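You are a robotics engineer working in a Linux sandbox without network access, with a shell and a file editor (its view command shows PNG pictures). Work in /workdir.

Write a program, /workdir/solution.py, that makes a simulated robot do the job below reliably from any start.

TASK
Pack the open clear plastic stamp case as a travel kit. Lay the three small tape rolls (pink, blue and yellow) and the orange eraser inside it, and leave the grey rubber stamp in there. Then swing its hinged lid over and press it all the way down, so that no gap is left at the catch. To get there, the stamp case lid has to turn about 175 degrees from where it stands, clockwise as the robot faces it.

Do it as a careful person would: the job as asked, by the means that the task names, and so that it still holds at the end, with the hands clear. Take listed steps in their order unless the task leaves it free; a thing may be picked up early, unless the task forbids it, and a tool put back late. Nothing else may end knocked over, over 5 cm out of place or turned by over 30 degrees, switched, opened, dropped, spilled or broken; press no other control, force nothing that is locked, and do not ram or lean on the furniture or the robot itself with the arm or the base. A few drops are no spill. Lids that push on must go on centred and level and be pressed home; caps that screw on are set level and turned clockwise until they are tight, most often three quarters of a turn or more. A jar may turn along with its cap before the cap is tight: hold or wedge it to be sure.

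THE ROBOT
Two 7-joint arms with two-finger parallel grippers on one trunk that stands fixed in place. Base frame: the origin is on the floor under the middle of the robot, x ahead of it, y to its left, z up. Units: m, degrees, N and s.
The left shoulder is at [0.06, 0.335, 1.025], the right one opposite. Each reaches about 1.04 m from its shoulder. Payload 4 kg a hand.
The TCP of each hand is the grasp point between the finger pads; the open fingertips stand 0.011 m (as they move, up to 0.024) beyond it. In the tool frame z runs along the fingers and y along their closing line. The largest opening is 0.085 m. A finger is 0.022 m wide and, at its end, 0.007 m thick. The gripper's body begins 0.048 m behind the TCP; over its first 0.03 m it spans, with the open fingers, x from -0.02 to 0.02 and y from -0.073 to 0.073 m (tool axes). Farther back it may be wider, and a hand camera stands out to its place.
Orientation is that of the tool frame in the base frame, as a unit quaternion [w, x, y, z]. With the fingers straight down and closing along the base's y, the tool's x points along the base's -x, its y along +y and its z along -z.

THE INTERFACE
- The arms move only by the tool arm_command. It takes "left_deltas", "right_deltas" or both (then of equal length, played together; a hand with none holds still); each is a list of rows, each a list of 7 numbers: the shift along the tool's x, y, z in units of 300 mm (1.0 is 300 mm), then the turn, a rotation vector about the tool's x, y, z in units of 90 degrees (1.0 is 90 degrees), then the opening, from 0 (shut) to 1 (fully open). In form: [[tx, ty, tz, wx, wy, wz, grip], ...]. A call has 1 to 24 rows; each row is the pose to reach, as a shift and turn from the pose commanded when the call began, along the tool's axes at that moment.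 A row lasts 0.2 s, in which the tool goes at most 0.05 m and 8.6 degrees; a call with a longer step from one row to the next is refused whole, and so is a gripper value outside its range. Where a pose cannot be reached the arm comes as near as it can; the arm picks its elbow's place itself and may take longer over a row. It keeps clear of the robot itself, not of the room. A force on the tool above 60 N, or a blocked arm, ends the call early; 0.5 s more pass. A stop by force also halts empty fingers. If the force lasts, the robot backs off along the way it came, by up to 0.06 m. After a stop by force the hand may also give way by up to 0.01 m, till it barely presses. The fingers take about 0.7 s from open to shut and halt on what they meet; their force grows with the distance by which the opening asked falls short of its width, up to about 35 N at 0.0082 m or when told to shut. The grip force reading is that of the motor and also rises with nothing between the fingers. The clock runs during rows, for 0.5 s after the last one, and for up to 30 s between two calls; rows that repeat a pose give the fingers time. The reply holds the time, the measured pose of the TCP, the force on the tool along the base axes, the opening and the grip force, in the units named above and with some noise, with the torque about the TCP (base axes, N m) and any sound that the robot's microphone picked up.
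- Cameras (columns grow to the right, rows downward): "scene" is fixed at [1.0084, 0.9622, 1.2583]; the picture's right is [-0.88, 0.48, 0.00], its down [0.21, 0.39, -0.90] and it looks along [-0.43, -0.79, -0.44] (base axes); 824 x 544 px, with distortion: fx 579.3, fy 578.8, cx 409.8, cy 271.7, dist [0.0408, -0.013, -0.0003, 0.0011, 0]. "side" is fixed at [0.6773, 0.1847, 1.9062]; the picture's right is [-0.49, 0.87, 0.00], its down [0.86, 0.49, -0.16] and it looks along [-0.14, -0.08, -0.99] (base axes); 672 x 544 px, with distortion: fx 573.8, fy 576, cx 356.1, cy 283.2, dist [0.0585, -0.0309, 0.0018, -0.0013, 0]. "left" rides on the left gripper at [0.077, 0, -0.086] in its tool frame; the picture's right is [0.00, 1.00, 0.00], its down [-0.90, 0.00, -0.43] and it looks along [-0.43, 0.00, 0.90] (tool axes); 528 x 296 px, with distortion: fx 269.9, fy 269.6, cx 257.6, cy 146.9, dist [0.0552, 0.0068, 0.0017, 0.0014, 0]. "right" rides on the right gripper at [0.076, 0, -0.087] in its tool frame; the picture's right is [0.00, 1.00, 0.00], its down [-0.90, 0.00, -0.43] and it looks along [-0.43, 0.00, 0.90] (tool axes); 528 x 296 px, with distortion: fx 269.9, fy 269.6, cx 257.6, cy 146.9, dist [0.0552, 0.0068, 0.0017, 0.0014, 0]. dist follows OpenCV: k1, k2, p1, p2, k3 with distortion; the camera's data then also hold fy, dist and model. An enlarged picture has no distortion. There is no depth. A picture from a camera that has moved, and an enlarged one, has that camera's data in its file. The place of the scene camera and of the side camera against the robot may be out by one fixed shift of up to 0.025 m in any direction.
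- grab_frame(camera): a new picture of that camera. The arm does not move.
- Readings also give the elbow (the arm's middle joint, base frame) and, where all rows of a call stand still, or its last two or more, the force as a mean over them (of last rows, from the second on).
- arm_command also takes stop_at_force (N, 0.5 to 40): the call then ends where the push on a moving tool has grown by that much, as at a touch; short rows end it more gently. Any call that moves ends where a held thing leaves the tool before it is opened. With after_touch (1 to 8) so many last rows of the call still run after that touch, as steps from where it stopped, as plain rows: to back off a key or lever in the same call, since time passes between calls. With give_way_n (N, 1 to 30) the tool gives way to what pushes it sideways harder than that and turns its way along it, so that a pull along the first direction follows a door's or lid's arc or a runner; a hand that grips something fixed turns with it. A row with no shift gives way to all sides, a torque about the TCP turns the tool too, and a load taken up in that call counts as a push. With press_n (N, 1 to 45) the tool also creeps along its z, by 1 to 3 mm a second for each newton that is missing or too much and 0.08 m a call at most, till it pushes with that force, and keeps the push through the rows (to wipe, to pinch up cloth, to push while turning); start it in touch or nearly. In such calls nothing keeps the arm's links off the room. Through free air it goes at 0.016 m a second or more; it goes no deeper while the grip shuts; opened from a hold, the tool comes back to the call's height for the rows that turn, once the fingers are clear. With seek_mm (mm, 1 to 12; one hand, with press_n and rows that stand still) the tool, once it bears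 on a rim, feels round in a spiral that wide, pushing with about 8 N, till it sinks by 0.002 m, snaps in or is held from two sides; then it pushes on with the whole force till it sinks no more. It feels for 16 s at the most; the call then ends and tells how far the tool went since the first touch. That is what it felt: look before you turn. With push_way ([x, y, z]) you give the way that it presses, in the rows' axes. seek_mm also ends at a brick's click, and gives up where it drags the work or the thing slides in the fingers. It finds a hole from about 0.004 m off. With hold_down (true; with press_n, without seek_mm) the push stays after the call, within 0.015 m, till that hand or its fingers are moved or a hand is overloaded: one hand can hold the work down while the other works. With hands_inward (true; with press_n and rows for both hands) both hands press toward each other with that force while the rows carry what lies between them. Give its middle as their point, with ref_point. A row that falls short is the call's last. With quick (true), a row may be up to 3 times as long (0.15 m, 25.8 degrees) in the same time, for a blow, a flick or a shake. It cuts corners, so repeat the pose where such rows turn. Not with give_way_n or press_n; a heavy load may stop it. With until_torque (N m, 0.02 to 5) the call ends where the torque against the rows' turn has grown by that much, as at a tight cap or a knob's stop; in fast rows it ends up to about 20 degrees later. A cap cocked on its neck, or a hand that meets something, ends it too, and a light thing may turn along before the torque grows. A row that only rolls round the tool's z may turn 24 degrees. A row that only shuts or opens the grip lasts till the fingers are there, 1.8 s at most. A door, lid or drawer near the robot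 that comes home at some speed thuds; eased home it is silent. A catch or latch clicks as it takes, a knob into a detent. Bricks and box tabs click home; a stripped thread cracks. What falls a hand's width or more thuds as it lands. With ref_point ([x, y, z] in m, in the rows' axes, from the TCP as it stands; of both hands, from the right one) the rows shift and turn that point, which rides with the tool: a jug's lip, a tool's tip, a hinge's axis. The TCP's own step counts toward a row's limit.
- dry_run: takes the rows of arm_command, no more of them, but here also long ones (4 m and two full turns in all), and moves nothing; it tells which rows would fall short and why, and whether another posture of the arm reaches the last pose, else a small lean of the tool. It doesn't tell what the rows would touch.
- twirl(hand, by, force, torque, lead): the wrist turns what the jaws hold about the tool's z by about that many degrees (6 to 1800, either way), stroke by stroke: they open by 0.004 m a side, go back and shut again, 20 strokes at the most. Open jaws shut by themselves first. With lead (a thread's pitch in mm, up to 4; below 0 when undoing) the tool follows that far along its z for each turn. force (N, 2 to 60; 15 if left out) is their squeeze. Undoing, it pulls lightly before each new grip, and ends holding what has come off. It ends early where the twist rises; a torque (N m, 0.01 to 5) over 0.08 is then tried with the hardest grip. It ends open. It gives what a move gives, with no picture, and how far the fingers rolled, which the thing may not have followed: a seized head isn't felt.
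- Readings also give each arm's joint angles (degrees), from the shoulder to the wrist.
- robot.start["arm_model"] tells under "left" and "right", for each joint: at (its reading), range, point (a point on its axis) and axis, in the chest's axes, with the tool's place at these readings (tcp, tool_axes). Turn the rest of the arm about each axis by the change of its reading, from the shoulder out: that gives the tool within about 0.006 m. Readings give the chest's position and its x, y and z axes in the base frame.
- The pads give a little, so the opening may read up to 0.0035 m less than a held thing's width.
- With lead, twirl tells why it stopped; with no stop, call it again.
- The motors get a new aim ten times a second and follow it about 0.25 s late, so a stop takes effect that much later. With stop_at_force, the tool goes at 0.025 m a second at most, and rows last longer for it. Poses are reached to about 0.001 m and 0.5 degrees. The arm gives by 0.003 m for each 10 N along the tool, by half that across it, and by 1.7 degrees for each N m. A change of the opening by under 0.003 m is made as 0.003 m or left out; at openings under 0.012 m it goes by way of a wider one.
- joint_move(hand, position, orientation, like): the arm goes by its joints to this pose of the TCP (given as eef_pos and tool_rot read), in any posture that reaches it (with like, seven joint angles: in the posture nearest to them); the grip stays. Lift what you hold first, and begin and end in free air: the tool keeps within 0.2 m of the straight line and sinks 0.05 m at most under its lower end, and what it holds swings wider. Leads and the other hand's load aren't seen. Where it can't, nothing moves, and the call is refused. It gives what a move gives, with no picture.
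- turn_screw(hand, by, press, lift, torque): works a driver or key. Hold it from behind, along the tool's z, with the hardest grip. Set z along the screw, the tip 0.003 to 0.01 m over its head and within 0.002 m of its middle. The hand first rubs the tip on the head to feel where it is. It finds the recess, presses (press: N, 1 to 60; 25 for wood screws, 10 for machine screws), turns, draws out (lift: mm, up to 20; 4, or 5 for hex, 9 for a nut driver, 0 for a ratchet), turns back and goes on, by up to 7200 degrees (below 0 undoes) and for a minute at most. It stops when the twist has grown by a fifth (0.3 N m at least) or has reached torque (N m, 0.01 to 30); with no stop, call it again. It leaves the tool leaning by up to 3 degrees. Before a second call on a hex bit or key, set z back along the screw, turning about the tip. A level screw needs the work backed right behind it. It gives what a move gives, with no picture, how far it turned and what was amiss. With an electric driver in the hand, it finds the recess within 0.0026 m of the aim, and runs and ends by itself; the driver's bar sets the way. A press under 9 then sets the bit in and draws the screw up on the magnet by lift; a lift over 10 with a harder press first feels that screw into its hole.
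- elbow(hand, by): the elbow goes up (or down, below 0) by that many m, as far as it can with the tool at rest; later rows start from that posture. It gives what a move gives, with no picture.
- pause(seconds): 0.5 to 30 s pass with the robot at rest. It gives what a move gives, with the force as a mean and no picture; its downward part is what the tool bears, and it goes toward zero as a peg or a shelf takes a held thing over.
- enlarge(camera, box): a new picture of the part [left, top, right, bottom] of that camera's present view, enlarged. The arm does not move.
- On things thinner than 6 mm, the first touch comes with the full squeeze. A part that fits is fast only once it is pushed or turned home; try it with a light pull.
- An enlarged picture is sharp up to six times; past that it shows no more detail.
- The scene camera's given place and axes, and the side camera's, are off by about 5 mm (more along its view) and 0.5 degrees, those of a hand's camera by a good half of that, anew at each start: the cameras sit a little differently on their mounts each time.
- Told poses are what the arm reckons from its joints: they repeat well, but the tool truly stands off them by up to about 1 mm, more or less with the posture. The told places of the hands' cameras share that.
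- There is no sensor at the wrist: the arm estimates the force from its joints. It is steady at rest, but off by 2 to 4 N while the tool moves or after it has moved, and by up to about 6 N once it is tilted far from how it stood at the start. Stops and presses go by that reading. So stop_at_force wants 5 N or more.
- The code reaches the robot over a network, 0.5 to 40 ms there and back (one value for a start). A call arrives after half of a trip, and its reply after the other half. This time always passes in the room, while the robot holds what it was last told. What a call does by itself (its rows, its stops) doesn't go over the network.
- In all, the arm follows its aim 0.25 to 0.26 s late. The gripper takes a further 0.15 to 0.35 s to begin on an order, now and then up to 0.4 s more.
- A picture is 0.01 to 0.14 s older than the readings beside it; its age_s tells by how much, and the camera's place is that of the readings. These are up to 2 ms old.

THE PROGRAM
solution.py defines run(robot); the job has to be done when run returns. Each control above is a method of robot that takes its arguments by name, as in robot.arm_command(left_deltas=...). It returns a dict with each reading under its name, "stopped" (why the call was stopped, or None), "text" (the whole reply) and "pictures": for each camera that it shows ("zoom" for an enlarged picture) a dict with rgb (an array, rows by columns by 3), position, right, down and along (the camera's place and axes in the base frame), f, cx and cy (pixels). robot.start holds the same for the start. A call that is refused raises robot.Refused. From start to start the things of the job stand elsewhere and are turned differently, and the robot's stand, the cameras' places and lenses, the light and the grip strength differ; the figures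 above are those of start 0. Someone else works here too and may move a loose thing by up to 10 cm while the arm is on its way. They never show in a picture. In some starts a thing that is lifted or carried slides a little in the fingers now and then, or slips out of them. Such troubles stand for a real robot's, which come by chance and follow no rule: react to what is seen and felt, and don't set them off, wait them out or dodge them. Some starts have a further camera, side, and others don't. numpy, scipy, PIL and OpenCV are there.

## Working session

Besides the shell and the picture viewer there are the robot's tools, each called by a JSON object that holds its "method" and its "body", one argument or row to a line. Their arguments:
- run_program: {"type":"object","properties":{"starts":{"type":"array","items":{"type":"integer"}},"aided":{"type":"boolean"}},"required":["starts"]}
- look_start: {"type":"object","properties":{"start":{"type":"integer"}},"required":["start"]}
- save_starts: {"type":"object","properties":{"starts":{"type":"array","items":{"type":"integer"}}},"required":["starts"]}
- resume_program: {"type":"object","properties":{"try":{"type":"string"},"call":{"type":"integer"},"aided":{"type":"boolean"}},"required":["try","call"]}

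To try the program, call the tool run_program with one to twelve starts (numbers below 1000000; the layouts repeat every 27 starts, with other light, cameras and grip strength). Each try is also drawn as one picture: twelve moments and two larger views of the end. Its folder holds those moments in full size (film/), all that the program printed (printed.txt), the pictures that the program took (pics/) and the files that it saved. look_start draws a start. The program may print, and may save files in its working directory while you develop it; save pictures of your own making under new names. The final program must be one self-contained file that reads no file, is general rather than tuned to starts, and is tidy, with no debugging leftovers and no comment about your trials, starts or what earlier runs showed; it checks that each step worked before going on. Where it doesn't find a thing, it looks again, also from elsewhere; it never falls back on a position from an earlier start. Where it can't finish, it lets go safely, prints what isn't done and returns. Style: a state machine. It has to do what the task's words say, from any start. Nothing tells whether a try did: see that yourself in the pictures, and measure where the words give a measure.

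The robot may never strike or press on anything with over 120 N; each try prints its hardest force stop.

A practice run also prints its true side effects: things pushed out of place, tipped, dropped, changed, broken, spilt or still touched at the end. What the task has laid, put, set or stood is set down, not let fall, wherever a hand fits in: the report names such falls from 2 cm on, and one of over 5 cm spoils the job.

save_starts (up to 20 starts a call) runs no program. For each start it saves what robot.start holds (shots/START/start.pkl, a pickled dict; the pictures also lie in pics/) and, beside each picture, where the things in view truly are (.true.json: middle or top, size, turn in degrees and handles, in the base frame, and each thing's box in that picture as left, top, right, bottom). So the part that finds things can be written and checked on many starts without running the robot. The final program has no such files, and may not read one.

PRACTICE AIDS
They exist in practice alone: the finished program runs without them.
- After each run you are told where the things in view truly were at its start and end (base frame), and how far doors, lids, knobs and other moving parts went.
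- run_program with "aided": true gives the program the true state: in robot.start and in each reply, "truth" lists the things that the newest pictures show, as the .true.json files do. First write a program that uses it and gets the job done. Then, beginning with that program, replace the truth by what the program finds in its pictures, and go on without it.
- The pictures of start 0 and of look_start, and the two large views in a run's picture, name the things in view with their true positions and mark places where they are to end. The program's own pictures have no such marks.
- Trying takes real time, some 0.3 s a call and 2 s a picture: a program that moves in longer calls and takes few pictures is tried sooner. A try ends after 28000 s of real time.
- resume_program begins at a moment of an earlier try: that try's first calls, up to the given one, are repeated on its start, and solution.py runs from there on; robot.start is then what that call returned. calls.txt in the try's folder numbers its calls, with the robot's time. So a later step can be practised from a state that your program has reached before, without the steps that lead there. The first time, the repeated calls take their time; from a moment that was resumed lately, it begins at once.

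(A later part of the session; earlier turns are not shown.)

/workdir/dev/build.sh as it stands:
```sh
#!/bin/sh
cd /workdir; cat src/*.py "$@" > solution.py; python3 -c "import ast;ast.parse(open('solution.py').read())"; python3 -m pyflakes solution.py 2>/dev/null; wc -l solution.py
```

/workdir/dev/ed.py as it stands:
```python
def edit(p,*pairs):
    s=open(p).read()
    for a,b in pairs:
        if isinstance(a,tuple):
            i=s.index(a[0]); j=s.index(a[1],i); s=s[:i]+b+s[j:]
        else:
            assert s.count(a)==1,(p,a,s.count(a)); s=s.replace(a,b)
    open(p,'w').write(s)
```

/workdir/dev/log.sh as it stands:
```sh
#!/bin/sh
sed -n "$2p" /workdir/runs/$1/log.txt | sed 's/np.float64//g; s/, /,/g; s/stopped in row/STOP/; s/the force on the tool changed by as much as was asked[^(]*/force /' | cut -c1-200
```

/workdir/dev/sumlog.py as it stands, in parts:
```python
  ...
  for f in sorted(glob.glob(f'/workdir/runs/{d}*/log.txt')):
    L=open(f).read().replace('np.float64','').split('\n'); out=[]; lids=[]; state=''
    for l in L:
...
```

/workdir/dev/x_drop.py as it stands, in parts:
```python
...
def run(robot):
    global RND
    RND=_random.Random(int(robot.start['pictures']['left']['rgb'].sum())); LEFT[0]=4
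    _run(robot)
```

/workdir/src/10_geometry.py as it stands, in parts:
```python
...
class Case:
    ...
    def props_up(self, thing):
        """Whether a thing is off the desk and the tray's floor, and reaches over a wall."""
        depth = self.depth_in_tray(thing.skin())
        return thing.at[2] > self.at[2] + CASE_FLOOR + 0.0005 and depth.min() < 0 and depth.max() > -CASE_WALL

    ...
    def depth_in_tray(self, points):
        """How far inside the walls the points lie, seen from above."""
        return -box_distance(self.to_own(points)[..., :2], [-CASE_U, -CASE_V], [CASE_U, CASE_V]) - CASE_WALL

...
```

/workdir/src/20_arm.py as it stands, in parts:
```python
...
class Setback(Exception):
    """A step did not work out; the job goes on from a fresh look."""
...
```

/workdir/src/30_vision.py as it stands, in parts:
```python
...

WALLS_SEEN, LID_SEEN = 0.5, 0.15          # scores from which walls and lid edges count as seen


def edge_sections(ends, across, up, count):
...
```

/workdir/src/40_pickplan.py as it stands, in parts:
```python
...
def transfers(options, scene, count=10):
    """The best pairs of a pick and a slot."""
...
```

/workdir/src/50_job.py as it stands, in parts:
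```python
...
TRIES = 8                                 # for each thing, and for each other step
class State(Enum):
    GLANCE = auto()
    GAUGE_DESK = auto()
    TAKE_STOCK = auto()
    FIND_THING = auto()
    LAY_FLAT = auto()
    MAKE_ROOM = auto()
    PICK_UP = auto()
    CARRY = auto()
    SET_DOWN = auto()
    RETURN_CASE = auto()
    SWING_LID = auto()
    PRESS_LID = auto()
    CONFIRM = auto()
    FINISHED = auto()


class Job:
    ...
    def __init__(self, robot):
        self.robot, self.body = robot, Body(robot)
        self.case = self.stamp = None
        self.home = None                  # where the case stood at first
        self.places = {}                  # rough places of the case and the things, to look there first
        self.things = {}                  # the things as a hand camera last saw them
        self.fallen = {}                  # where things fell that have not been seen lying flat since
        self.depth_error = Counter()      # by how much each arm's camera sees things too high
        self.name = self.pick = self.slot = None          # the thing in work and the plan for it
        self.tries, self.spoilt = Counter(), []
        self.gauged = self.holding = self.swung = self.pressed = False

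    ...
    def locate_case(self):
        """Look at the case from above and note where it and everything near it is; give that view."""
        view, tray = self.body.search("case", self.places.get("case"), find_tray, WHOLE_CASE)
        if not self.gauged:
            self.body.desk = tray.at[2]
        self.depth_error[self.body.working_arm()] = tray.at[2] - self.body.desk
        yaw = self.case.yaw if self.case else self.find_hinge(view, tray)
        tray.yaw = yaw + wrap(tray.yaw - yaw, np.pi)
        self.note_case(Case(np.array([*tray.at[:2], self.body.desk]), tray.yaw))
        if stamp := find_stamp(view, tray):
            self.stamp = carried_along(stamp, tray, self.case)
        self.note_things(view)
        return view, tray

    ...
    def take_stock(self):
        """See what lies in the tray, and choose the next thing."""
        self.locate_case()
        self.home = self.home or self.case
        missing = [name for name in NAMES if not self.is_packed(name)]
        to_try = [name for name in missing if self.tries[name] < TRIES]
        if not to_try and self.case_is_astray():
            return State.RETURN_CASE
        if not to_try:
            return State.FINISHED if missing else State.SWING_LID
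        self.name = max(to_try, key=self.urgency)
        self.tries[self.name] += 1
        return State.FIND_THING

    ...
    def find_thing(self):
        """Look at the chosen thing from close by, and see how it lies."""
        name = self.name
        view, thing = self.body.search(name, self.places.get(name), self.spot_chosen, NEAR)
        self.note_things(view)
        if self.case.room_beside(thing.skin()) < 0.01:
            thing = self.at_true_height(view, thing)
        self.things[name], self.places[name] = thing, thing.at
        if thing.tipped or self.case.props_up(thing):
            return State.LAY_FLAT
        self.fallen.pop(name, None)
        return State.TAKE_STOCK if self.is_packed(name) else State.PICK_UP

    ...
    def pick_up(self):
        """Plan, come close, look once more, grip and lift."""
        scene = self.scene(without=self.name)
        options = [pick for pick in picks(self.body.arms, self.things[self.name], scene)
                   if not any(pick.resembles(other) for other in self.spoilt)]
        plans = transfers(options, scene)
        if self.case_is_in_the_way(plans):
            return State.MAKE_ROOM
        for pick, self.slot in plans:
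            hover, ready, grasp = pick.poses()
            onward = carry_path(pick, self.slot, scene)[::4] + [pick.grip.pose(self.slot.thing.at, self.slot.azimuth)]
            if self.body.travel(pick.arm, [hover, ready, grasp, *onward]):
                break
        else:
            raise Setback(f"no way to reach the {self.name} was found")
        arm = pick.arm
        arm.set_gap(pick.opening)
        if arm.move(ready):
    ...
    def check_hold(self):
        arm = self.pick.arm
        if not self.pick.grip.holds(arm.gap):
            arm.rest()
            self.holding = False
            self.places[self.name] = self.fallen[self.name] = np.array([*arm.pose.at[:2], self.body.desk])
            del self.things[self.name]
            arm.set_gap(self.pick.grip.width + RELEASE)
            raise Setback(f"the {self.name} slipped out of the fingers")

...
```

{"method": "run_program", "body": {
  "starts": [0,2,3,4,7,9],
  "aided": true
}}

```text
start 0: the program ran to its end; ended at 360 s after 238 calls; force stops 0; side effects: washi tape roll was let fall 2 cm into its place; picture: runs/017_start0/film.png
truly, at the start (base frame, m): washi tape roll middle [0.591, -0.216, 0.767], turned 157.0 degrees; stamp case top [0.733, 0.198, 0.766], turned -101.0 degrees; washi tape roll middle [0.644, 0.427, 0.767], turned -82.0 degrees; washi tape roll middle [0.688, 0.002, 0.767], turned 48.0 degrees; eraser middle [0.697, 0.588, 0.766], turned 81.0 degrees; stamp case lid middle [0.769, 0.38, 0.791], turned to 175.0 degrees (shut 0.0, open 175.0)
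truly, at the end (base frame, m): washi tape roll middle [0.765, 0.122, 0.774], turned 177.0 degrees; stamp case top [0.751, 0.193, 0.766], turned -102.0 degrees; washi tape roll middle [0.68, 0.166, 0.772], turned -91.0 degrees; washi tape roll middle [0.802, 0.149, 0.774], turned -28.0 degrees; eraser middle [0.772, 0.245, 0.772], turned 49.0 degrees; stamp case lid middle [0.75, 0.192, 0.783], turned to -0.0 degrees (shut 0.0, open 175.0)
truly, parts that move: stamp case lid turns from 0 (shut) to 175 (open) degrees: 175 at the start, -0 to 175 on the way, -0 at the end; journal front pages turns from 0 (shut) to 183 (open) degrees: 180.8 at the start, 180.8 to 180.8 on the way, 180.8 at the end; pink clip jaw turns from 0 (shut) to 34 (open) degrees: 11.9 at the start, 11.9 to 11.9 on the way, 11.9 at the end; blue paint flip lid turns from 0 (shut) to 150 (open) degrees: -0 at the start, -0 to -0 on the way, -0 at the end; written journal page turns from 0 (shut) to 181 (open) degrees: -0 at the start, -0 to -0 on the way, -0 at the end
drop blue roll -19
CARRY: dropped
drop eraser -8
CARRY: dropped
drop yellow roll -4
CARRY: dropped
drop pink roll 19
CARRY: dropped
PRESS_LID: the lid still stands 13 mm high
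PRESS_LID: the lid still stands 13 mm high
PRESS_LID: the lid still stands 13 mm high
Done: the case is packed and shut.

start 2: the program ran to its end; ended at 348 s after 214 calls; force stops 0; side effects: none; picture: runs/017_start2/film.png
truly, at the start (base frame, m): washi tape roll middle [0.691, -0.288, 0.767], turned 41.0 degrees; stamp case top [0.668, 0.096, 0.764], turned -176.0 degrees; washi tape roll middle [0.68, 0.391, 0.767], turned 0.0 degrees; washi tape roll middle [0.707, -0.139, 0.767], turned 177.0 degrees; eraser middle [0.588, 0.298, 0.766], turned -157.0 degrees; stamp case lid middle [0.853, 0.11, 0.789], turned to 175.0 degrees (shut 0.0, open 175.0)
truly, at the end (base frame, m): washi tape roll middle [0.72, 0.065, 0.771], turned 41.0 degrees; stamp case top [0.666, 0.106, 0.764], turned -172.0 degrees; washi tape roll middle [0.619, 0.056, 0.771], turned -44.0 degrees; washi tape roll middle [0.697, 0.116, 0.771], turned 148.0 degrees; eraser middle [0.619, 0.148, 0.77], turned -174.0 degrees; stamp case lid middle [0.666, 0.106, 0.781], turned to -0.0 degrees (shut 0.0, open 175.0)
truly, parts that move: stamp case lid turns from 0 (shut) to 175 (open) degrees: 175 at the start, -0 to 175 on the way, -0 at the end; journal front pages turns from 0 (shut) to 183 (open) degrees: 180.8 at the start, 180.8 to 180.8 on the way, 180.8 at the end; pink clip jaw turns from 0 (shut) to 34 (open) degrees: 11.9 at the start, 11.9 to 11.9 on the way, 11.9 at the end; written journal page turns from 0 (shut) to 181 (open) degrees: -0 at the start, -0 to -0 on the way, -0 at the end; blue paint flip lid turns from 0 (shut) to 150 (open) degrees: -0 at the start, -0 to -0 on the way, -0 at the end
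PICK_UP: the yellow roll has been moved
drop eraser -10
CARRY: dropped
drop blue roll 14
CARRY: dropped
drop pink roll 1
CARRY: dropped
Done: the case is packed and shut.

start 3: the program ran to its end; ended at 376 s after 245 calls; force stops 0; side effects: none; picture: runs/017_start3/film.png
truly, at the start (base frame, m): washi tape roll middle [0.663, -0.155, 0.767], turned -114.0 degrees; stamp case top [0.699, 0.139, 0.764], turned 7.0 degrees; washi tape roll middle [0.649, 0.447, 0.767], turned 91.0 degrees; washi tape roll middle [0.706, -0.408, 0.767], turned 42.0 degrees; eraser middle [0.778, 0.458, 0.766], turned 15.0 degrees; stamp case lid middle [0.515, 0.117, 0.789], turned to 175.0 degrees (shut 0.0, open 175.0)
truly, at the end (base frame, m): washi tape roll middle [0.749, 0.087, 0.771], turned -56.0 degrees; stamp case top [0.703, 0.131, 0.764], turned 7.0 degrees; washi tape roll middle [0.657, 0.168, 0.771], turned 56.0 degrees; washi tape roll middle [0.672, 0.109, 0.771], turned -110.0 degrees; eraser middle [0.735, 0.193, 0.77], turned 7.0 degrees; stamp case lid middle [0.704, 0.131, 0.781], turned to -0.0 degrees (shut 0.0, open 175.0)
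truly, parts that move: stamp case lid turns from 0 (shut) to 175 (open) degrees: 175 at the start, -0 to 175 on the way, -0 at the end; journal front pages turns from 0 (shut) to 183 (open) degrees: 180.8 at the start, 180.8 to 180.8 on the way, 180.8 at the end; pink clip jaw turns from 0 (shut) to 34 (open) degrees: 11.9 at the start, 11.9 to 11.9 on the way, 11.9 at the end; written journal page turns from 0 (shut) to 181 (open) degrees: -0 at the start, -0 to -0 on the way, -0 at the end
drop pink roll -6
CARRY: dropped
drop blue roll 3
CARRY: dropped
drop eraser -12
CARRY: dropped
drop yellow roll -11
CARRY: dropped
Done: the case is packed and shut.

start 4: the program ran to its end; ended at 335 s after 219 calls; force stops 0; side effects: none; picture: runs/017_start4/film.png
truly, at the start (base frame, m): washi tape roll middle [0.61, -0.348, 0.767], turned 60.0 degrees; stamp case top [0.582, 0.026, 0.767], turned -173.0 degrees; washi tape roll middle [0.594, 0.174, 0.767], turned -171.0 degrees; washi tape roll middle [0.483, -0.264, 0.767], turned 154.0 degrees; eraser middle [0.453, 0.329, 0.766], turned 115.0 degrees; stamp case lid middle [0.766, 0.05, 0.792], turned to 175.0 degrees (shut 0.0, open 175.0); cling stamp middle [0.616, 0.105, 0.766], turned -171.0 degrees; stamp case middle [0.582, 0.026, 0.773], turned -173.0 degrees; pebble picture offcut middle [0.7, 0.215, 0.764], its own corners [[0.682, 0.227, 0.764], [0.679, 0.211, 0.764], [0.718, 0.203, 0.763], [0.721, 0.219, 0.764]], 100% lying open
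truly, at the end (base frame, m): washi tape roll middle [0.542, -0.028, 0.772], turned 65.0 degrees; stamp case top [0.584, 0.017, 0.766], turned -174.0 degrees; washi tape roll middle [0.566, 0.088, 0.775], turned -151.0 degrees; washi tape roll middle [0.621, -0.025, 0.774], turned -148.0 degrees; eraser middle [0.52, 0.073, 0.77], turned 118.0 degrees; stamp case lid middle [0.583, 0.017, 0.784], turned to 1.1 degrees (shut 0.0, open 175.0)
truly, parts that move: stamp case lid turns from 0 (shut) to 175 (open) degrees: 175 at the start, 0.7 to 175 on the way, 1.1 at the end; journal front pages turns from 0 (shut) to 183 (open) degrees: 180.8 at the start, 180.8 to 180.8 on the way, 180.8 at the end; pink clip jaw turns from 0 (shut) to 34 (open) degrees: 11.9 at the start, 11.9 to 11.9 on the way, 11.9 at the end; written journal page turns from 0 (shut) to 181 (open) degrees: -0 at the start, -0 to -0 on the way, -0 at the end
drop blue roll -1
CARRY: dropped
drop eraser 8
CARRY: dropped
drop yellow roll -19
CARRY: dropped
MAKE_ROOM: the case could not be moved all the way
drop pink roll 16
CARRY: dropped
Done: the case is packed and shut.

start 7: the program ran to its end; ended at 446 s after 283 calls; force stops 0; side effects: yellow washi was not pressed home; picture: runs/017_start7/film.png
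truly, at the start (base frame, m): washi tape roll middle [0.845, -0.499, 0.767], turned 24.0 degrees; stamp case top [0.763, -0.118, 0.764], turned 91.0 degrees; washi tape roll middle [0.71, 0.221, 0.767], turned 27.0 degrees; washi tape roll middle [0.68, -0.468, 0.767], turned 140.0 degrees; eraser middle [0.795, 0.079, 0.766], turned -21.0 degrees; stamp case lid middle [0.766, -0.304, 0.789], turned to 175.0 degrees (shut 0.0, open 175.0)
truly, at the end (base frame, m): washi tape roll middle [0.716, -0.077, 0.771], turned 36.0 degrees; stamp case top [0.77, -0.113, 0.764], turned 93.0 degrees; washi tape roll middle [0.79, -0.138, 0.771], turned -11.0 degrees; washi tape roll middle [0.708, -0.157, 0.771], turned -137.0 degrees; eraser middle [0.817, -0.057, 0.77], turned 25.0 degrees; stamp case lid middle [0.77, -0.112, 0.781], turned to -0.0 degrees (shut 0.0, open 175.0)
truly, parts that move: stamp case lid turns from 0 (shut) to 175 (open) degrees: 175 at the start, -0 to 175 on the way, -0 at the end; journal front pages turns from 0 (shut) to 183 (open) degrees: 180.8 at the start, 180.8 to 180.8 on the way, 180.8 at the end; written journal page turns from 0 (shut) to 181 (open) degrees: -0 at the start, -0 to -0 on the way, -0 at the end; blank journal page turns from 0 (shut) to 181 (open) degrees: -0 at the start, -0 to -0 on the way, -0 at the end; pink clip jaw turns from 0 (shut) to 34 (open) degrees: 11.9 at the start, 11.9 to 11.9 on the way, 11.9 at the end
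drop yellow roll -8
CARRY: dropped
drop pink roll -17
CARRY: dropped
drop eraser -8
CARRY: dropped
drop blue roll -7
CARRY: dropped
Done: the case is packed and shut.

start 9: the program ran to its end; ended at 422 s after 273 calls; force stops 0; side effects: none; picture: runs/017_start9/film.png
truly, at the start (base frame, m): washi tape roll middle [0.693, 0.021, 0.767], turned 141.0 degrees; stamp case top [0.7, 0.216, 0.764], turned 159.0 degrees; washi tape roll middle [0.712, 0.509, 0.767], turned 88.0 degrees; washi tape roll middle [0.799, -0.059, 0.767], turned 43.0 degrees; eraser middle [0.629, 0.621, 0.766], turned -90.0 degrees; stamp case lid middle [0.874, 0.151, 0.789], turned to 175.0 degrees (shut 0.0, open 175.0)
truly, at the end (base frame, m): washi tape roll middle [0.699, 0.181, 0.771], turned 146.0 degrees; stamp case top [0.706, 0.227, 0.764], turned 162.0 degrees; washi tape roll middle [0.674, 0.282, 0.771], turned -2.0 degrees; washi tape roll middle [0.648, 0.207, 0.771], turned 121.0 degrees; eraser middle [0.75, 0.178, 0.77], turned -103.0 degrees; stamp case lid middle [0.705, 0.228, 0.781], turned to -0.0 degrees (shut 0.0, open 175.0)
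truly, parts that move: stamp case lid turns from 0 (shut) to 175 (open) degrees: 175 at the start, -0 to 175 on the way, -0 at the end; journal front pages turns from 0 (shut) to 183 (open) degrees: 180.8 at the start, 180.8 to 180.8 on the way, 180.8 at the end; pink clip jaw turns from 0 (shut) to 34 (open) degrees: 11.9 at the start, 11.9 to 11.9 on the way, 11.9 at the end; written journal page turns from 0 (shut) to 181 (open) degrees: -0 at the start, -0 to -0 on the way, -0 at the end; blank journal page turns from 0 (shut) to 181 (open) degrees: -0 at the start, -0 to -0 on the way, -0 at the end; blue paint flip lid turns from 0 (shut) to 150 (open) degrees: -0 at the start, -0 to -0 on the way, -0 at the end
drop pink roll -16
CARRY: dropped
drop yellow roll -14
CARRY: dropped
drop blue roll -13
CARRY: dropped
drop eraser -5
CARRY: dropped
PICK_UP: the eraser is no longer there
Done: the case is packed and shut.
```

```bash
cd /workdir && grep -h "  height" runs/017*/log.txt | sed 's/  */ /g; s/height//; s/\.//g' | tr '\n' ';'; echo; for s in 0 4 7; do echo == $s; grep -n -E "DROP|SETBACK|height|picture|^[A-Z]" runs/017_start$s/log.txt | sed 's/^[0-9]*://; s/ picture / /; s/  */ /g; s/TAKE_STOCK/TS/; s/FIND_THING/FT/; s/PICK_UP/PU/; s/ roll//g; s/ left//; s/ right//; s/ err.*tip//' | tr '\n' ' ' | sed 's/  */ /g' | cut -c1-2600; echo; done; grep "  case" runs/017_start4/log.txt | sed 's/np.float64//g' | tail -5
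```

```text
  12 err [ 4 -3 -3] tip 0 19;  4 err [ 4 -2 -0] tip 0 1;  4 err [ 4 -2 -9] tip 0 23;  16 err [-1 -3 -3] tip 0 6;  4 err [-1 -1 -8] tip 0 22;  4 err [ -2 -1 -10] tip 0 28;  5 err [-2 1 -7] tip 0 41;  0 err [-3 0 0] tip 0 0;  4 err [ -3 -0 -10] tip 0 30;  0 err [-2 2 2] tip 60 49;  17 err [ 3 1 -3] tip 0 1;  4 err [ 3 0 -1] tip 0 5;  9 err [ 3 0 -3] tip 0 18;  4 err [3 0 2] tip 0 1;  0 err [ -4 -2 -10] tip 0 34;  0 err [-4 -3 -9] tip 0 31;  4 err [-1 5 1] tip 90 90;  4 err [-1 4 1] tip 0 180;  18 err [-1 5 -4] tip 0 5;  21 err [-0 6 -4] tip 0 5;  0 err [-2 3 0] tip 0 0;  8 err [-2 2 -5] tip 0 43;  0 err [-2 3 1] tip 0 0;  0 err [ -1 1 -11] tip 0 35;  6 err [-1 1 -5] tip 0 38;  0 err [-1 -0 1] tip 0 0;  6 err [-1 -0 -5] tip 0 34;  0 err [-1 0 1] tip 0 0;  0 err [ -2 2 -12] tip 0 24;  0 err [ -1 1 -12] tip 0 24;
== 0
GLANCE GAUGE_DESK #3 TS #13 FT blue #15 PU blue #21 DROP -19 TS #33 FT blue #35 LAY_FLAT TS #45 FT blue #47 PU blue #52 CARRY #58 SET_DOWN TS #65 FT eraser #67 PU eraser #73 DROP -8 TS #85 FT eraser #87 #89 height 12 0 19 LAY_FLAT TS #99 FT eraser #101 #103 height 4 0 1 TS #105 FT yellow #107 PU yellow #112 DROP -4 TS #124 FT yellow #126 LAY_FLAT TS #136 FT yellow #138 PU yellow #143 CARRY #149 SET_DOWN TS #156 FT pink #159 PU pink #166 DROP 19 TS #179 FT pink #181 #183 height 4 0 23 TS #185 SWING_LID #187 PRESS_LID #200 SETBACK the lid still stands 13 mm high PRESS_LID #209 SETBACK the lid still stands 13 mm high PRESS_LID #218 SETBACK the lid still stands 13 mm high PRESS_LID #227 CONFIRM #237 END 360 s sim 219 s real 

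== 4
GLANCE GAUGE_DESK #3 TS #13 FT blue #15 PU blue #21 DROP -1 TS #33 FT blue #35 #37 height 17 0 1 LAY_FLAT TS #47 FT blue #49 #51 height 4 0 5 TS #53 FT eraser #55 PU eraser #60 DROP 8 TS #72 FT eraser #74 #76 height 9 0 18 LAY_FLAT TS #86 FT eraser #88 #90 height 4 0 1 TS #92 FT yellow #95 PU yellow #100 DROP -19 TS #112 FT yellow #114 #116 height 0 0 34 PU yellow MAKE_ROOM #118 SETBACK the case could not be moved all the way TS #131 FT pink #133 PU pink #139 DROP 16 TS #151 FT pink #153 PU pink #158 CARRY #164 SET_DOWN TS #171 FT yellow #173 #175 height 0 0 31 PU yellow #181 CARRY #187 SET_DOWN TS #194 SWING_LID #196 PRESS_LID #209 CONFIRM #218 END 335 s sim 225 s real 

== 7
GLANCE GAUGE_DESK #3 TS #13 FT yellow #15 PU yellow #21 DROP -8 TS #33 FT yellow #35 #37 height 4 90 90 LAY_FLAT TS #47 FT yellow #49 #51 height 4 0 180 TS #53 FT pink #55 PU pink #61 DROP -17 TS #73 FT pink #75 #77 height 18 0 5 LAY_FLAT TS #87 FT pink #89 #91 height 21 0 5 PU pink #96 CARRY #102 SET_DOWN TS #109 FT eraser #111 PU eraser #118 DROP -8 TS #130 FT eraser #132 #134 height 0 0 0 PU eraser MAKE_ROOM #136 TS #150 FT eraser #152 PU eraser #157 CARRY #163 SET_DOWN TS #170 FT blue #174 PU blue #179 DROP -7 TS #191 FT blue #193 #195 height 8 0 43 LAY_FLAT TS #205 FT blue #207 #209 height 0 0 0 PU blue MAKE_ROOM #211 TS #224 FT blue #226 PU blue #231 CARRY #237 SET_DOWN TS #244 RETURN_CASE TS #257 SWING_LID #259 PRESS_LID #272 CONFIRM #282 END 446 s sim 266 s real 

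  case [0.5829 0.0185 0.7617] 186.4 {'b': ([13.0, -72.0], (0.97)), 'e': ([59.0, -61.0], (0.82)), 'y': ([73.0, 123.0], (0.86))} 0.68
  case [0.5827 0.0186 0.7617] 186.4 {'b': ([13.0, -72.0], (0.97)), 'e': ([59.0, -62.0], (0.82)), 'y': ([74.0, 123.0], (0.87)), 'p': ([47.0, 41.0], (0.98))} 0.66
  case [0.5896 0.022  0.7617] 186.9 {'b': ([12.0, -74.0], (0.97)), 'e': ([59.0, -63.0], (0.84)), 'y': ([-31.0, 46.0], (0.98)), 'p': ([47.0, 40.0], (0.99))} 0.8
  case [0.5871 0.018  0.7617] 185.6 {'b': ([12.0, -74.0], (0.96)), 'e': ([59.0, -62.0], (0.88)), 'y': ([-32.0, 46.0], (0.97)), 'p': ([46.0, 40.0], (0.98))} 0.73
  case [0.5877 0.0172 0.7617] 185.7 {'b': ([12.0, -74.0], (0.97)), 'e': ([59.0, -63.0], (0.87)), 'y': ([-32.0, 46.0], (0.97)), 'p': ([46.0, 40.0], (0.98))} 0.74
```

```bash
cd /workdir && dev/log.sh 017_start4 '1,900' | awk '/^PRESS_LID/{f=1} f' | grep -v picture | cut -c1-170 | head -14; dev/log.sh 017_start2 '1,900' | awk '/^PRESS_LID/{f=1} f' | grep -v picture| cut -c1-170 | head -12; grep -il -E "click|thud" runs/01[0-7]*/log.txt | wc -l;  grep -ih -E "click|thud" runs/01[0-7]*/log.txt | cut -c1-200 | head -5
```

```text
PRESS_LID 
   #207 joint l t319 p[0.5554,0.0427,1.0132] g0.0527 F[-1.4,0.6,-0.2]  (1.2,[0.675,0.026,0.784],[-0.1,1.0])
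   #208 arm_c l t320 p[0.5554,0.0427,1.0133] g0.0853 F[-1.4,0.4,-0.1]  (1.2,[0.675,0.026,0.784],[-0.1,1.0])
   #210 joint l t322 p[0.5243,0.0079,0.9292] g0.0853 F[-0.9,0.6,-0.5]  (1.2,[0.675,0.026,0.784],[-0.1,1.0])
   #212 arm_c l t324 p[0.5248,0.0084,0.9292] g0.0 F[-0.4,0.4,-1.8]  (1.2,[0.675,0.026,0.784],[-0.1,1.0])
   #213 arm_c l t325 p[0.5245,0.0084,0.8297] g0.0 F[-1.4,-0.3,-0.9]  (1.2,[0.675,0.026,0.784],[-0.1,1.0])
   #214 arm_c l t327 p[0.5253,0.0074,0.8097] g0.0 F[-2.9,1.7,1.8] STOP 1 (left hand): force (0.7,[0.676,0.026,0.784],[-0.1,1.0])
   #215 arm_c l t328 p[0.5248,0.008,0.8905] g0.0 F[-1.6,0.5,-1.4]  (1.1,[0.676,0.026,0.784],[-0.1,1.0])
  case [0.5871 0.018  0.7617] 185.6 {'b': ([12.0,-74.0],(0.96)),'e': ([59.0,-62.0],(0.88)),'y': ([-32.0,46.0],(0.97)),'p': ([46.0,40.0],(0.98))} 0.73
CONFIRM 
   #216 joint l t330 p[0.553,0.039,1.0138] g0.0 F[-1.8,0.8,-2.9]  (1.1,[0.676,0.026,0.784],[-0.1,1.0])
   #217 arm_c l t332 p[0.553,0.0389,1.0136] g0.0853 F[-1.8,0.8,-2.8]  (1.1,[0.676,0.026,0.784],[-0.1,1.0])
  case [0.5877 0.0172 0.7617] 185.7 {'b': ([12.0,-74.0],(0.97)),'e': ([59.0,-63.0],(0.87)),'y': ([-32.0,46.0],(0.97)),'p': ([46.0,40.0],(0.98))} 0.74
   #219 joint l t335 p[0.38,0.4505,1.1417] g0.0853 F[-1.1,0.5,-1.0]  (1.1,[0.676,0.026,0.784],[-0.1,1.0])
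PRESS_LID 
   #202 joint r t332 p[0.3801,-0.4504,1.1394] g0.0521 F[0.7,-1.0,-1.9]  (-0.0,[0.757,0.12,0.781],[-0.15,0.99])
   #203 joint l t334 p[0.6315,0.1079,1.0112] g0.0853 F[0.7,-0.4,0.3]  (-0.0,[0.757,0.12,0.781],[-0.15,0.99])
   #205 joint l t336 p[0.6022,0.0917,0.9269] g0.0853 F[0.5,0.5,-0.2]  (-0.0,[0.757,0.12,0.781],[-0.15,0.99])
   #207 arm_c l t338 p[0.6024,0.0917,0.9267] g0.0 F[0.8,-0.6,0.2]  (-0.0,[0.757,0.12,0.781],[-0.15,0.99])
   #208 arm_c l t339 p[0.6026,0.092,0.827] g0.0 F[1.2,-0.6,0.5]  (-0.0,[0.757,0.12,0.781],[-0.15,0.99])
   #209 arm_c l t341 p[0.6027,0.092,0.8072] g0.0 F[-0.4,0.2,2.0] STOP 1 (left hand): force (-0.0,[0.758,0.12,0.781],[-0.15,0.99])
   #210 arm_c l t342 p[0.6019,0.0919,0.8895] g0.0 F[0.7,-0.4,-0.7]  (-0.0,[0.758,0.12,0.781],[-0.15,0.99])
  case [0.6637 0.1046 0.7593] 188.6 {'y': ([-31.0,-5.0],(0.97)),'e': ([41.0,-50.0],(0.94)),'b': ([56.0,43.0],(0.98)),'p': ([-48.0,49.0],(0.98))} 0.84
CONFIRM 
   #211 joint l t343 p[0.6266,0.1191,1.0114] g0.0 F[0.4,-1.4,-0.3]  (-0.0,[0.758,0.12,0.781],[-0.15,0.99])
   #212 arm_c l t345 p[0.6267,0.1191,1.0109] g0.0853 F[-0.2,-2.1,0.0]  (-0.0,[0.758,0.12,0.781],[-0.15,0.99])
38
   #142 arm_c l t241 p[0.6028, 0.1505, 0.826] g0.0524 F[0.2, -0.7, -1.3]  heard: click (-0.0, [0.76, 0.287, 0.783], [-0.97, 0.22])
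   #155 arm_c l t267 p[0.6058, 0.0964, 0.8248] g0.0531 F[2.1, -0.7, -2.6]  heard: click (-0.0, [0.794, 0.023, 0.781], [-0.28, 0.96])
   #112 arm_c l t190 p[0.7566, 0.2621, 0.8245] g0.0519 F[0.0, -1.0, -0.5]  heard: click (-0.0, [0.609, 0.12, 0.781], [0.12, -0.99])
   #123 arm_c l t209 p[0.5282, 0.1429, 0.8265] g0.0519 F[3.4, -2.0, -2.5]  heard: click (-0.0, [0.673, 0.026, 0.784], [-0.08, 1.0])
   #111 arm_c l t188 p[0.7698, 0.0732, 0.8245] g0.0528 F[1.5, -0.7, 1.4]  heard: click (-0.0, [0.607, -0.056, 0.781], [0.02, -1.0])
```

```bash
cd /workdir && for d in runs/01[0-7]*; do [ -f $d/log.txt ] || continue; if grep -q "^PRESS_LID" $d/log.txt; then echo -n "$(basename $d|sed s/_start/:/) $(awk '/^[A-Z]/{s=substr($1,1,2)} /heard/{match($0,/heard: [a-z ,]*/); printf "%s-%s", s, substr($0,RSTART+7,RLENGTH-7)}' $d/log.txt); "; fi; done; echo; grep -h heard runs/01*/log.txt | grep -o "heard: [a-z ,]*" | sort | uniq -c
```

```text
010:108 SW-click ; 010:109 SW-click ; 010:111 SW-click ; 010:112 SW-click ; 010:113 SW-click ; 010:114 SW-click ; 010:115 SW-click ; 010:116 SW-click ; 010:121 SW-click ; 010:132 SW-click ; 010:133 SW-click ; 013:119 SW-click ; 013:159 SW-click ; 013:160 SW-click ; 013:161 SW-click ; 014:144 SW-click ; 014:145 SW-click ; 014:147 SW-click ; 014:149 SW-click ; 014:150 SW-click ; 014:151 SW-click ; 014:153 SW-click ; 014:154 SW-click ; 014:155 SW-click ; 014:156 SW-click ; 014:157 SW-click ; 014:158 SW-click ; 015:1 SW-click ; 016:2 SW-click ; 016:3 SW-click ; 016:4 PR-click ; 016:5 PR-click ; 017:0 PR-click ; 017:2 SW-click ; 017:3 SW-click ; 017:4 PR-click ; 017:7 SW-click ; 017:9 SW-click ; 
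     38 heard: click 
```

```bash
cd /workdir && python3 - <<'E'
import sys; sys.path.insert(0,'dev')
from ed import edit
edit('src/50_job.py',
('= tray.at[2] - self.body.desk\n','= tray.at[2] - self.body.desk - TRAY_BIAS\n'),
('''        if thing.tipped or self.case.props_up(thing):
            return State.LAY_FLAT
        self.fallen.pop(name, None)
''','''        if thing.tipped or self.case.props_up(thing) and self.tries[name] < TRIES - 2:
            return State.LAY_FLAT
'''),
('''        plans = transfers(options, scene)
''','''        plans = transfers(options, scene)
        if self.case.depth_in_tray(self.things[self.name].at) > 0 and not (plans and plans[0][0].room > 0):
            self.fallen.pop(self.name, None)
            raise Setback(f"the {self.name} is in the tray, with no room to take it up again")
'''),
('''        self.holding = False
        self.things[self.name], self.places[self.name] = thing, thing.at
''','''        self.holding = False
        self.fallen.pop(self.name, None)
        self.things[self.name], self.places[self.name] = thing, thing.at
'''),
('# where things fell that have not been seen lying flat since','# where things fell that have not been set down since'),
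('''            return State.FINISHED if missing else State.SWING_LID
''','''            inside = all(name in self.things and self.case.depth_in_tray(self.things[name].at) > 0 for name in missing)
            return State.SWING_LID if inside else State.FINISHED
'''))
edit('src/30_vision.py',
('''LID_SEEN = 0.5, 0.15          # scores from which walls and lid edges count as seen
''','''LID_SEEN = 0.5, 0.15          # scores from which walls and lid edges count as seen
TRAY_BIAS = 0.003                         # the walls' bright rims make the tray look this much higher than it is
'''))
edit('dev/x_drop.py',("['rgb'].sum()))","['rgb'].sum())+1)"))
E
dev/build.sh dev/x_log.py dev/x_drop.py
```

```text
1745 solution.py
```

{"method": "run_program", "body": {
  "starts": [0,4,7,10,12,13,14,16],
  "aided": true
}}

```text
start 0: the program ran to its end; ended at 494 s after 319 calls; force stops 0; side effects: eraser was not pressed home; picture: runs/018_start0/film.png
truly, at the start (base frame, m): washi tape roll middle [0.591, -0.216, 0.767], turned 157.0 degrees; stamp case top [0.733, 0.198, 0.766], turned -101.0 degrees; washi tape roll middle [0.644, 0.427, 0.767], turned -82.0 degrees; washi tape roll middle [0.688, 0.002, 0.767], turned 48.0 degrees; eraser middle [0.697, 0.588, 0.766], turned 81.0 degrees; stamp case lid middle [0.769, 0.38, 0.791], turned to 175.0 degrees (shut 0.0, open 175.0)
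truly, at the end (base frame, m): washi tape roll middle [0.706, 0.16, 0.773], turned -152.0 degrees; stamp case top [0.756, 0.191, 0.766], turned -100.0 degrees; washi tape roll middle [0.692, 0.257, 0.776], turned -88.0 degrees; washi tape roll middle [0.803, 0.142, 0.774], turned 108.0 degrees; eraser middle [0.797, 0.249, 0.772], turned -13.0 degrees; stamp case lid middle [0.756, 0.191, 0.791], turned to 5.3 degrees (shut 0.0, open 175.0)
truly, parts that move: stamp case lid turns from 0 (shut) to 175 (open) degrees: 175 at the start, 0.3 to 175 on the way, 5.3 at the end; journal front pages turns from 0 (shut) to 183 (open) degrees: 180.8 at the start, 180.8 to 180.8 on the way, 180.8 at the end; pink clip jaw turns from 0 (shut) to 34 (open) degrees: 11.9 at the start, 11.9 to 11.9 on the way, 11.9 at the end; blue paint flip lid turns from 0 (shut) to 150 (open) degrees: -0 at the start, -0 to -0 on the way, -0 at the end; written journal page turns from 0 (shut) to 181 (open) degrees: -0 at the start, -0 to -0 on the way, -0 at the end
drop blue roll 3
CARRY: dropped
PICK_UP: the fingers did not get hold of the blue roll
PICK_UP: the blue roll is in the tray, with no room to take it up again
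drop eraser -14
CARRY: dropped
PICK_UP: the eraser is in the tray, with no room to take it up again
drop yellow roll 16
CARRY: dropped
drop pink roll 14
CARRY: dropped
PICK_UP: the blue roll is in the tray, with no room to take it up again
PICK_UP: the fingers did not get hold of the blue roll
PICK_UP: the blue roll is in the tray, with no room to take it up again
PRESS_LID: the lid still stands 5 mm high
PRESS_LID: the lid still stands 4 mm high
PRESS_LID: the lid still stands 4 mm high
Not done: the blue roll is not in the case

start 4: the program ran to its end; ended at 341 s after 221 calls; force stops 0; side effects: none; picture: runs/018_start4/film.png
truly, at the start (base frame, m): washi tape roll middle [0.61, -0.348, 0.767], turned 60.0 degrees; stamp case top [0.582, 0.026, 0.767], turned -173.0 degrees; washi tape roll middle [0.594, 0.174, 0.767], turned -171.0 degrees; washi tape roll middle [0.483, -0.264, 0.767], turned 154.0 degrees; eraser middle [0.453, 0.329, 0.766], turned 115.0 degrees; stamp case lid middle [0.766, 0.05, 0.792], turned to 175.0 degrees (shut 0.0, open 175.0); cling stamp middle [0.616, 0.105, 0.766], turned -171.0 degrees; stamp case middle [0.582, 0.026, 0.773], turned -173.0 degrees; pebble picture offcut middle [0.7, 0.215, 0.764], its own corners [[0.682, 0.227, 0.764], [0.679, 0.211, 0.764], [0.718, 0.203, 0.763], [0.721, 0.219, 0.764]], 100% lying open
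truly, at the end (base frame, m): washi tape roll middle [0.611, 0.03, 0.774], turned 162.0 degrees; stamp case top [0.577, 0.022, 0.766], turned -174.0 degrees; washi tape roll middle [0.532, 0.06, 0.772], turned -163.0 degrees; washi tape roll middle [0.634, -0.02, 0.774], turned 115.0 degrees; eraser middle [0.538, -0.029, 0.771], turned 119.0 degrees; stamp case lid middle [0.576, 0.022, 0.783], turned to -0.0 degrees (shut 0.0, open 175.0)
truly, parts that move: stamp case lid turns from 0 (shut) to 175 (open) degrees: 175 at the start, -0 to 175 on the way, -0 at the end; journal front pages turns from 0 (shut) to 183 (open) degrees: 180.8 at the start, 180.8 to 180.8 on the way, 180.8 at the end; pink clip jaw turns from 0 (shut) to 34 (open) degrees: 11.9 at the start, 11.9 to 11.9 on the way, 11.9 at the end; written journal page turns from 0 (shut) to 181 (open) degrees: -0 at the start, -0 to -0 on the way, -0 at the end
drop blue roll 10
CARRY: dropped
drop eraser -6
CARRY: dropped
drop yellow roll 8
CARRY: dropped
drop pink roll 16
CARRY: dropped
Done: the case is packed and shut.

start 7: the program ran to its end; ended at 556 s after 339 calls; force stops 0; side effects: none; picture: runs/018_start7/film.png
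truly, at the start (base frame, m): washi tape roll middle [0.845, -0.499, 0.767], turned 24.0 degrees; stamp case top [0.763, -0.118, 0.764], turned 91.0 degrees; washi tape roll middle [0.71, 0.221, 0.767], turned 27.0 degrees; washi tape roll middle [0.68, -0.468, 0.767], turned 140.0 degrees; eraser middle [0.795, 0.079, 0.766], turned -21.0 degrees; stamp case lid middle [0.766, -0.304, 0.789], turned to 175.0 degrees (shut 0.0, open 175.0)
truly, at the end (base frame, m): washi tape roll middle [0.712, -0.179, 0.771], turned 32.0 degrees; stamp case top [0.77, -0.109, 0.764], turned 92.0 degrees; washi tape roll middle [0.782, -0.143, 0.771], turned 48.0 degrees; washi tape roll middle [0.714, -0.08, 0.771], turned 169.0 degrees; eraser middle [0.826, -0.033, 0.77], turned 1.0 degrees; stamp case lid middle [0.77, -0.109, 0.781], turned to -0.0 degrees (shut 0.0, open 175.0)
truly, parts that move: stamp case lid turns from 0 (shut) to 175 (open) degrees: 175 at the start, -0 to 175 on the way, -0 at the end; journal front pages turns from 0 (shut) to 183 (open) degrees: 180.8 at the start, 180.8 to 180.8 on the way, 180.8 at the end; written journal page turns from 0 (shut) to 181 (open) degrees: -0 at the start, -0 to -0 on the way, -0 at the end; blank journal page turns from 0 (shut) to 181 (open) degrees: -0 at the start, -0 to -0 on the way, -0 at the end; pink clip jaw turns from 0 (shut) to 34 (open) degrees: 11.9 at the start, 11.9 to 11.9 on the way, 11.9 at the end
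PICK_UP: the yellow roll has been moved
drop pink roll 15
CARRY: dropped
CARRY: the case is not where it was
drop eraser 17
CARRY: dropped
PICK_UP: the eraser slipped out of the fingers
PICK_UP: the eraser slipped out of the fingers
PICK_UP: the eraser slipped out of the fingers
PICK_UP: the fingers did not get hold of the eraser
PICK_UP: the eraser slipped out of the fingers
PICK_UP: the eraser slipped out of the fingers
PICK_UP: the eraser slipped out of the fingers
drop blue roll -7
CARRY: dropped
Not done: the eraser is not in the case

start 10: the program ran to its end; ended at 515 s after 352 calls; force stops 0; side effects: none; picture: runs/018_start10/film.png
truly, at the start (base frame, m): washi tape roll middle [0.612, -0.351, 0.767], turned 55.0 degrees; stamp case top [0.696, -0.048, 0.764], turned 69.0 degrees; washi tape roll middle [0.669, 0.279, 0.767], turned -109.0 degrees; washi tape roll middle [0.642, -0.529, 0.767], turned -41.0 degrees; eraser middle [0.655, 0.163, 0.766], turned 125.0 degrees; stamp case lid middle [0.631, -0.222, 0.789], turned to 175.0 degrees (shut 0.0, open 175.0)
truly, at the end (base frame, m): washi tape roll middle [0.62, -0.093, 0.771], turned 52.0 degrees; stamp case top [0.7, -0.051, 0.764], turned 71.0 degrees; washi tape roll middle [0.758, -0.016, 0.771], turned -148.0 degrees; washi tape roll middle [0.679, -0.083, 0.771], turned 21.0 degrees; eraser middle [0.652, 0.022, 0.77], turned 96.0 degrees; stamp case lid middle [0.7, -0.051, 0.781], turned to -0.0 degrees (shut 0.0, open 175.0)
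truly, parts that move: stamp case lid turns from 0 (shut) to 175 (open) degrees: 175 at the start, -0 to 175 on the way, -0 at the end; journal front pages turns from 0 (shut) to 183 (open) degrees: 180.8 at the start, 180.8 to 180.8 on the way, 180.8 at the end; written journal page turns from 0 (shut) to 181 (open) degrees: -0 at the start, -0 to -0 on the way, -0 at the end; blank journal page turns from 0 (shut) to 181 (open) degrees: -0 at the start, -0 to -0 on the way, -0 at the end; pink clip jaw turns from 0 (shut) to 34 (open) degrees: 11.9 at the start, 11.9 to 11.9 on the way, 11.9 at the end
drop pink roll 12
CARRY: dropped
CARRY: the case is not where it was
drop yellow roll 7
CARRY: dropped
drop eraser 1
CARRY: dropped
drop blue roll 12
CARRY: dropped
Not done: the eraser is not in the case

start 12: the program ran to its end; ended at 536 s after 334 calls; force stops 0; side effects: none; picture: runs/018_start12/film.png
truly, at the start (base frame, m): washi tape roll middle [0.691, -0.277, 0.767], turned -98.0 degrees; stamp case top [0.69, 0.132, 0.764], turned -12.0 degrees; washi tape roll middle [0.604, 0.531, 0.767], turned -47.0 degrees; washi tape roll middle [0.77, -0.289, 0.767], turned 9.0 degrees; eraser middle [0.744, 0.456, 0.766], turned 78.0 degrees; stamp case lid middle [0.509, 0.169, 0.789], turned to 175.0 degrees (shut 0.0, open 175.0)
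truly, at the end (base frame, m): washi tape roll middle [0.735, 0.091, 0.771], turned -45.0 degrees; stamp case top [0.694, 0.135, 0.764], turned -12.0 degrees; washi tape roll middle [0.732, 0.204, 0.771], turned -83.0 degrees; washi tape roll middle [0.664, 0.125, 0.771], turned 37.0 degrees; eraser middle [0.658, 0.195, 0.77], turned 101.0 degrees; stamp case lid middle [0.695, 0.135, 0.781], turned to -0.0 degrees (shut 0.0, open 175.0)
truly, parts that move: stamp case lid turns from 0 (shut) to 175 (open) degrees: 175 at the start, -0 to 175 on the way, -0 at the end; journal front pages turns from 0 (shut) to 183 (open) degrees: 180.8 at the start, 180.8 to 180.8 on the way, 180.8 at the end; pink clip jaw turns from 0 (shut) to 34 (open) degrees: 11.9 at the start, 11.9 to 11.9 on the way, 11.9 at the end; written journal page turns from 0 (shut) to 181 (open) degrees: -0 at the start, -0 to -0 on the way, -0 at the end
drop eraser 20
CARRY: dropped
drop blue roll 17
CARRY: dropped
CARRY: the case is not where it was
drop pink roll 11
CARRY: dropped
drop yellow roll 8
CARRY: dropped
PICK_UP: the fingers did not get hold of the yellow roll
PICK_UP: the yellow roll slipped out of the fingers
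CARRY: the case is not where it was
CARRY: the case is not where it was
Done: the case is packed and shut.

start 13: the program ran to its end; ended at 591 s after 392 calls; force stops 0; side effects: stamp case was pushed out of place; washi tape roll was let fall 2 cm into its place; picture: runs/018_start13/film.png
truly, at the start (base frame, m): washi tape roll middle [0.839, -0.113, 0.767], turned -168.0 degrees; stamp case top [0.737, 0.105, 0.764], turned -47.0 degrees; washi tape roll middle [0.697, 0.505, 0.767], turned 32.0 degrees; washi tape roll middle [0.786, -0.318, 0.767], turned 159.0 degrees; eraser middle [0.693, 0.336, 0.766], turned 20.0 degrees; stamp case lid middle [0.612, 0.242, 0.789], turned to 175.0 degrees (shut 0.0, open 175.0); cling stamp middle [0.655, 0.087, 0.765], turned -46.0 degrees
truly, at the end (base frame, m): washi tape roll middle [0.81, 0.026, 0.774], turned -142.0 degrees; stamp case top [0.807, 0.085, 0.766], turned -47.0 degrees; washi tape roll middle [0.812, 0.172, 0.78], turned 23.0 degrees; washi tape roll middle [0.869, 0.094, 0.774], turned -160.0 degrees; eraser middle [0.811, 0.131, 0.772], turned 39.0 degrees; stamp case lid middle [0.805, 0.086, 0.801], turned to 11.3 degrees (shut 0.0, open 175.0)
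truly, parts that move: stamp case lid turns from 0 (shut) to 175 (open) degrees: 175 at the start, 10.3 to 175 on the way, 11.3 at the end; journal front pages turns from 0 (shut) to 183 (open) degrees: 180.8 at the start, 180.8 to 180.8 on the way, 180.8 at the end; pink clip jaw turns from 0 (shut) to 34 (open) degrees: 11.9 at the start, 11.9 to 11.9 on the way, 11.9 at the end; written journal page turns from 0 (shut) to 181 (open) degrees: -0 at the start, -0 to -0 on the way, -0 at the end
drop eraser 17
CARRY: dropped
drop blue roll 0
CARRY: dropped
PICK_UP: the blue roll is in the tray, with no room to take it up again
drop pink roll 15
CARRY: dropped
PICK_UP: the pink roll slipped out of the fingers
PICK_UP: the blue roll is in the tray, with no room to take it up again
drop yellow roll -6
CARRY: dropped
PICK_UP: the blue roll is in the tray, with no room to take it up again
PICK_UP: the blue roll is in the tray, with no room to take it up again
PICK_UP: the blue roll is in the tray, with no room to take it up again
PRESS_LID: the lid still stands 42 mm high
PRESS_LID: the lid still stands 40 mm high
PRESS_LID: the lid still stands 38 mm high
PRESS_LID: the lid still stands 37 mm high
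PRESS_LID: the lid still stands 36 mm high
PRESS_LID: the lid still stands 35 mm high
PRESS_LID: the lid still stands 34 mm high
PRESS_LID: the lid still stands 32 mm high
Not done: the lid is not pressed shut

start 14: the program ran to its end; ended at 537 s after 359 calls; force stops 0; side effects: none; picture: runs/018_start14/film.png
truly, at the start (base frame, m): washi tape roll middle [0.63, -0.112, 0.767], turned 92.0 degrees; stamp case top [0.682, 0.178, 0.764], turned 116.0 degrees; washi tape roll middle [0.722, 0.401, 0.767], turned -113.0 degrees; washi tape roll middle [0.622, -0.329, 0.767], turned 87.0 degrees; eraser middle [0.586, 0.48, 0.766], turned 31.0 degrees; stamp case lid middle [0.764, 0.012, 0.789], turned to 175.0 degrees (shut 0.0, open 175.0)
truly, at the end (base frame, m): washi tape roll middle [0.636, 0.21, 0.771], turned 97.0 degrees; stamp case top [0.693, 0.186, 0.764], turned 119.0 degrees; washi tape roll middle [0.706, 0.247, 0.771], turned -144.0 degrees; washi tape roll middle [0.66, 0.092, 0.771], turned 104.0 degrees; eraser middle [0.699, 0.144, 0.77], turned 7.0 degrees; stamp case lid middle [0.692, 0.187, 0.781], turned to -0.0 degrees (shut 0.0, open 175.0)
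truly, parts that move: stamp case lid turns from 0 (shut) to 175 (open) degrees: 175 at the start, -0 to 175 on the way, -0 at the end; journal front pages turns from 0 (shut) to 183 (open) degrees: 180.8 at the start, 180.8 to 180.8 on the way, 180.8 at the end; pink clip jaw turns from 0 (shut) to 34 (open) degrees: 11.9 at the start, 11.9 to 11.9 on the way, 11.9 at the end; written journal page turns from 0 (shut) to 181 (open) degrees: -0 at the start, -0 to -0 on the way, -0 at the end
drop pink roll -19
CARRY: dropped
drop yellow roll 1
CARRY: dropped
PICK_UP: the fingers did not get hold of the yellow roll
PICK_UP: the fingers did not get hold of the yellow roll
PICK_UP: the fingers did not get hold of the yellow roll
PICK_UP: the fingers did not get hold of the yellow roll
PICK_UP: the fingers did not get hold of the yellow roll
PICK_UP: the blue roll has been moved
drop eraser 4
CARRY: dropped
Not done: the yellow roll is not in the case

start 16: the program ran to its end; ended at 692 s after 450 calls; force stops 0; side effects: eraser was let fall 3 cm into its place; picture: runs/018_start16/film.png
truly, at the start (base frame, m): washi tape roll middle [0.711, -0.364, 0.767], turned -155.0 degrees; stamp case top [0.714, -0.125, 0.764], turned 0.0 degrees; washi tape roll middle [0.725, 0.287, 0.767], turned -75.0 degrees; washi tape roll middle [0.628, -0.316, 0.767], turned 97.0 degrees; eraser middle [0.746, 0.376, 0.766], turned -166.0 degrees; stamp case lid middle [0.529, -0.124, 0.789], turned to 175.0 degrees (shut 0.0, open 175.0)
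truly, at the end (base frame, m): washi tape roll middle [0.686, -0.096, 0.771], turned 143.0 degrees; stamp case top [0.732, -0.131, 0.764], turned 0.0 degrees; washi tape roll middle [0.78, -0.092, 0.771], turned -137.0 degrees; washi tape roll middle [0.666, -0.204, 0.775], turned 114.0 degrees; eraser middle [0.761, -0.053, 0.775], turned 175.0 degrees; stamp case lid middle [0.733, -0.131, 0.792], turned to 6.7 degrees (shut 0.0, open 175.0)
truly, parts that move: stamp case lid turns from 0 (shut) to 175 (open) degrees: 175 at the start, 3.5 to 175 on the way, 6.7 at the end; journal front pages turns from 0 (shut) to 183 (open) degrees: 180.8 at the start, 180.8 to 180.8 on the way, 180.8 at the end; written journal page turns from 0 (shut) to 181 (open) degrees: -0 at the start, -0 to -0 on the way, -0 at the end; pink clip jaw turns from 0 (shut) to 34 (open) degrees: 11.9 at the start, 11.9 to 11.9 on the way, 11.9 at the end; blank journal page turns from 0 (shut) to 181 (open) degrees: -0 at the start, -0 to -0 on the way, -0 at the end
drop yellow roll 13
CARRY: dropped
PICK_UP: the yellow roll is in the tray, with no room to take it up again
drop pink roll -19
CARRY: dropped
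drop blue roll 16
CARRY: dropped
PICK_UP: the fingers did not get hold of the yellow roll
drop eraser -5
CARRY: dropped
PICK_UP: the fingers did not get hold of the yellow roll
CARRY: the case is not where it was
PICK_UP: the yellow roll is in the tray, with no room to take it up again
PICK_UP: the fingers did not get hold of the yellow roll
PRESS_LID: the lid still stands 10 mm high
PRESS_LID: the lid still stands 10 mm high
PRESS_LID: the lid still stands 10 mm high
PRESS_LID: the lid still stands 10 mm high
PRESS_LID: the lid still stands 10 mm high
PRESS_LID: the lid still stands 10 mm high
PRESS_LID: the lid still stands 10 mm high
PRESS_LID: the lid still stands 10 mm high
Not done: the yellow roll is not in the case; the eraser is not in the case; the lid is not pressed shut
```

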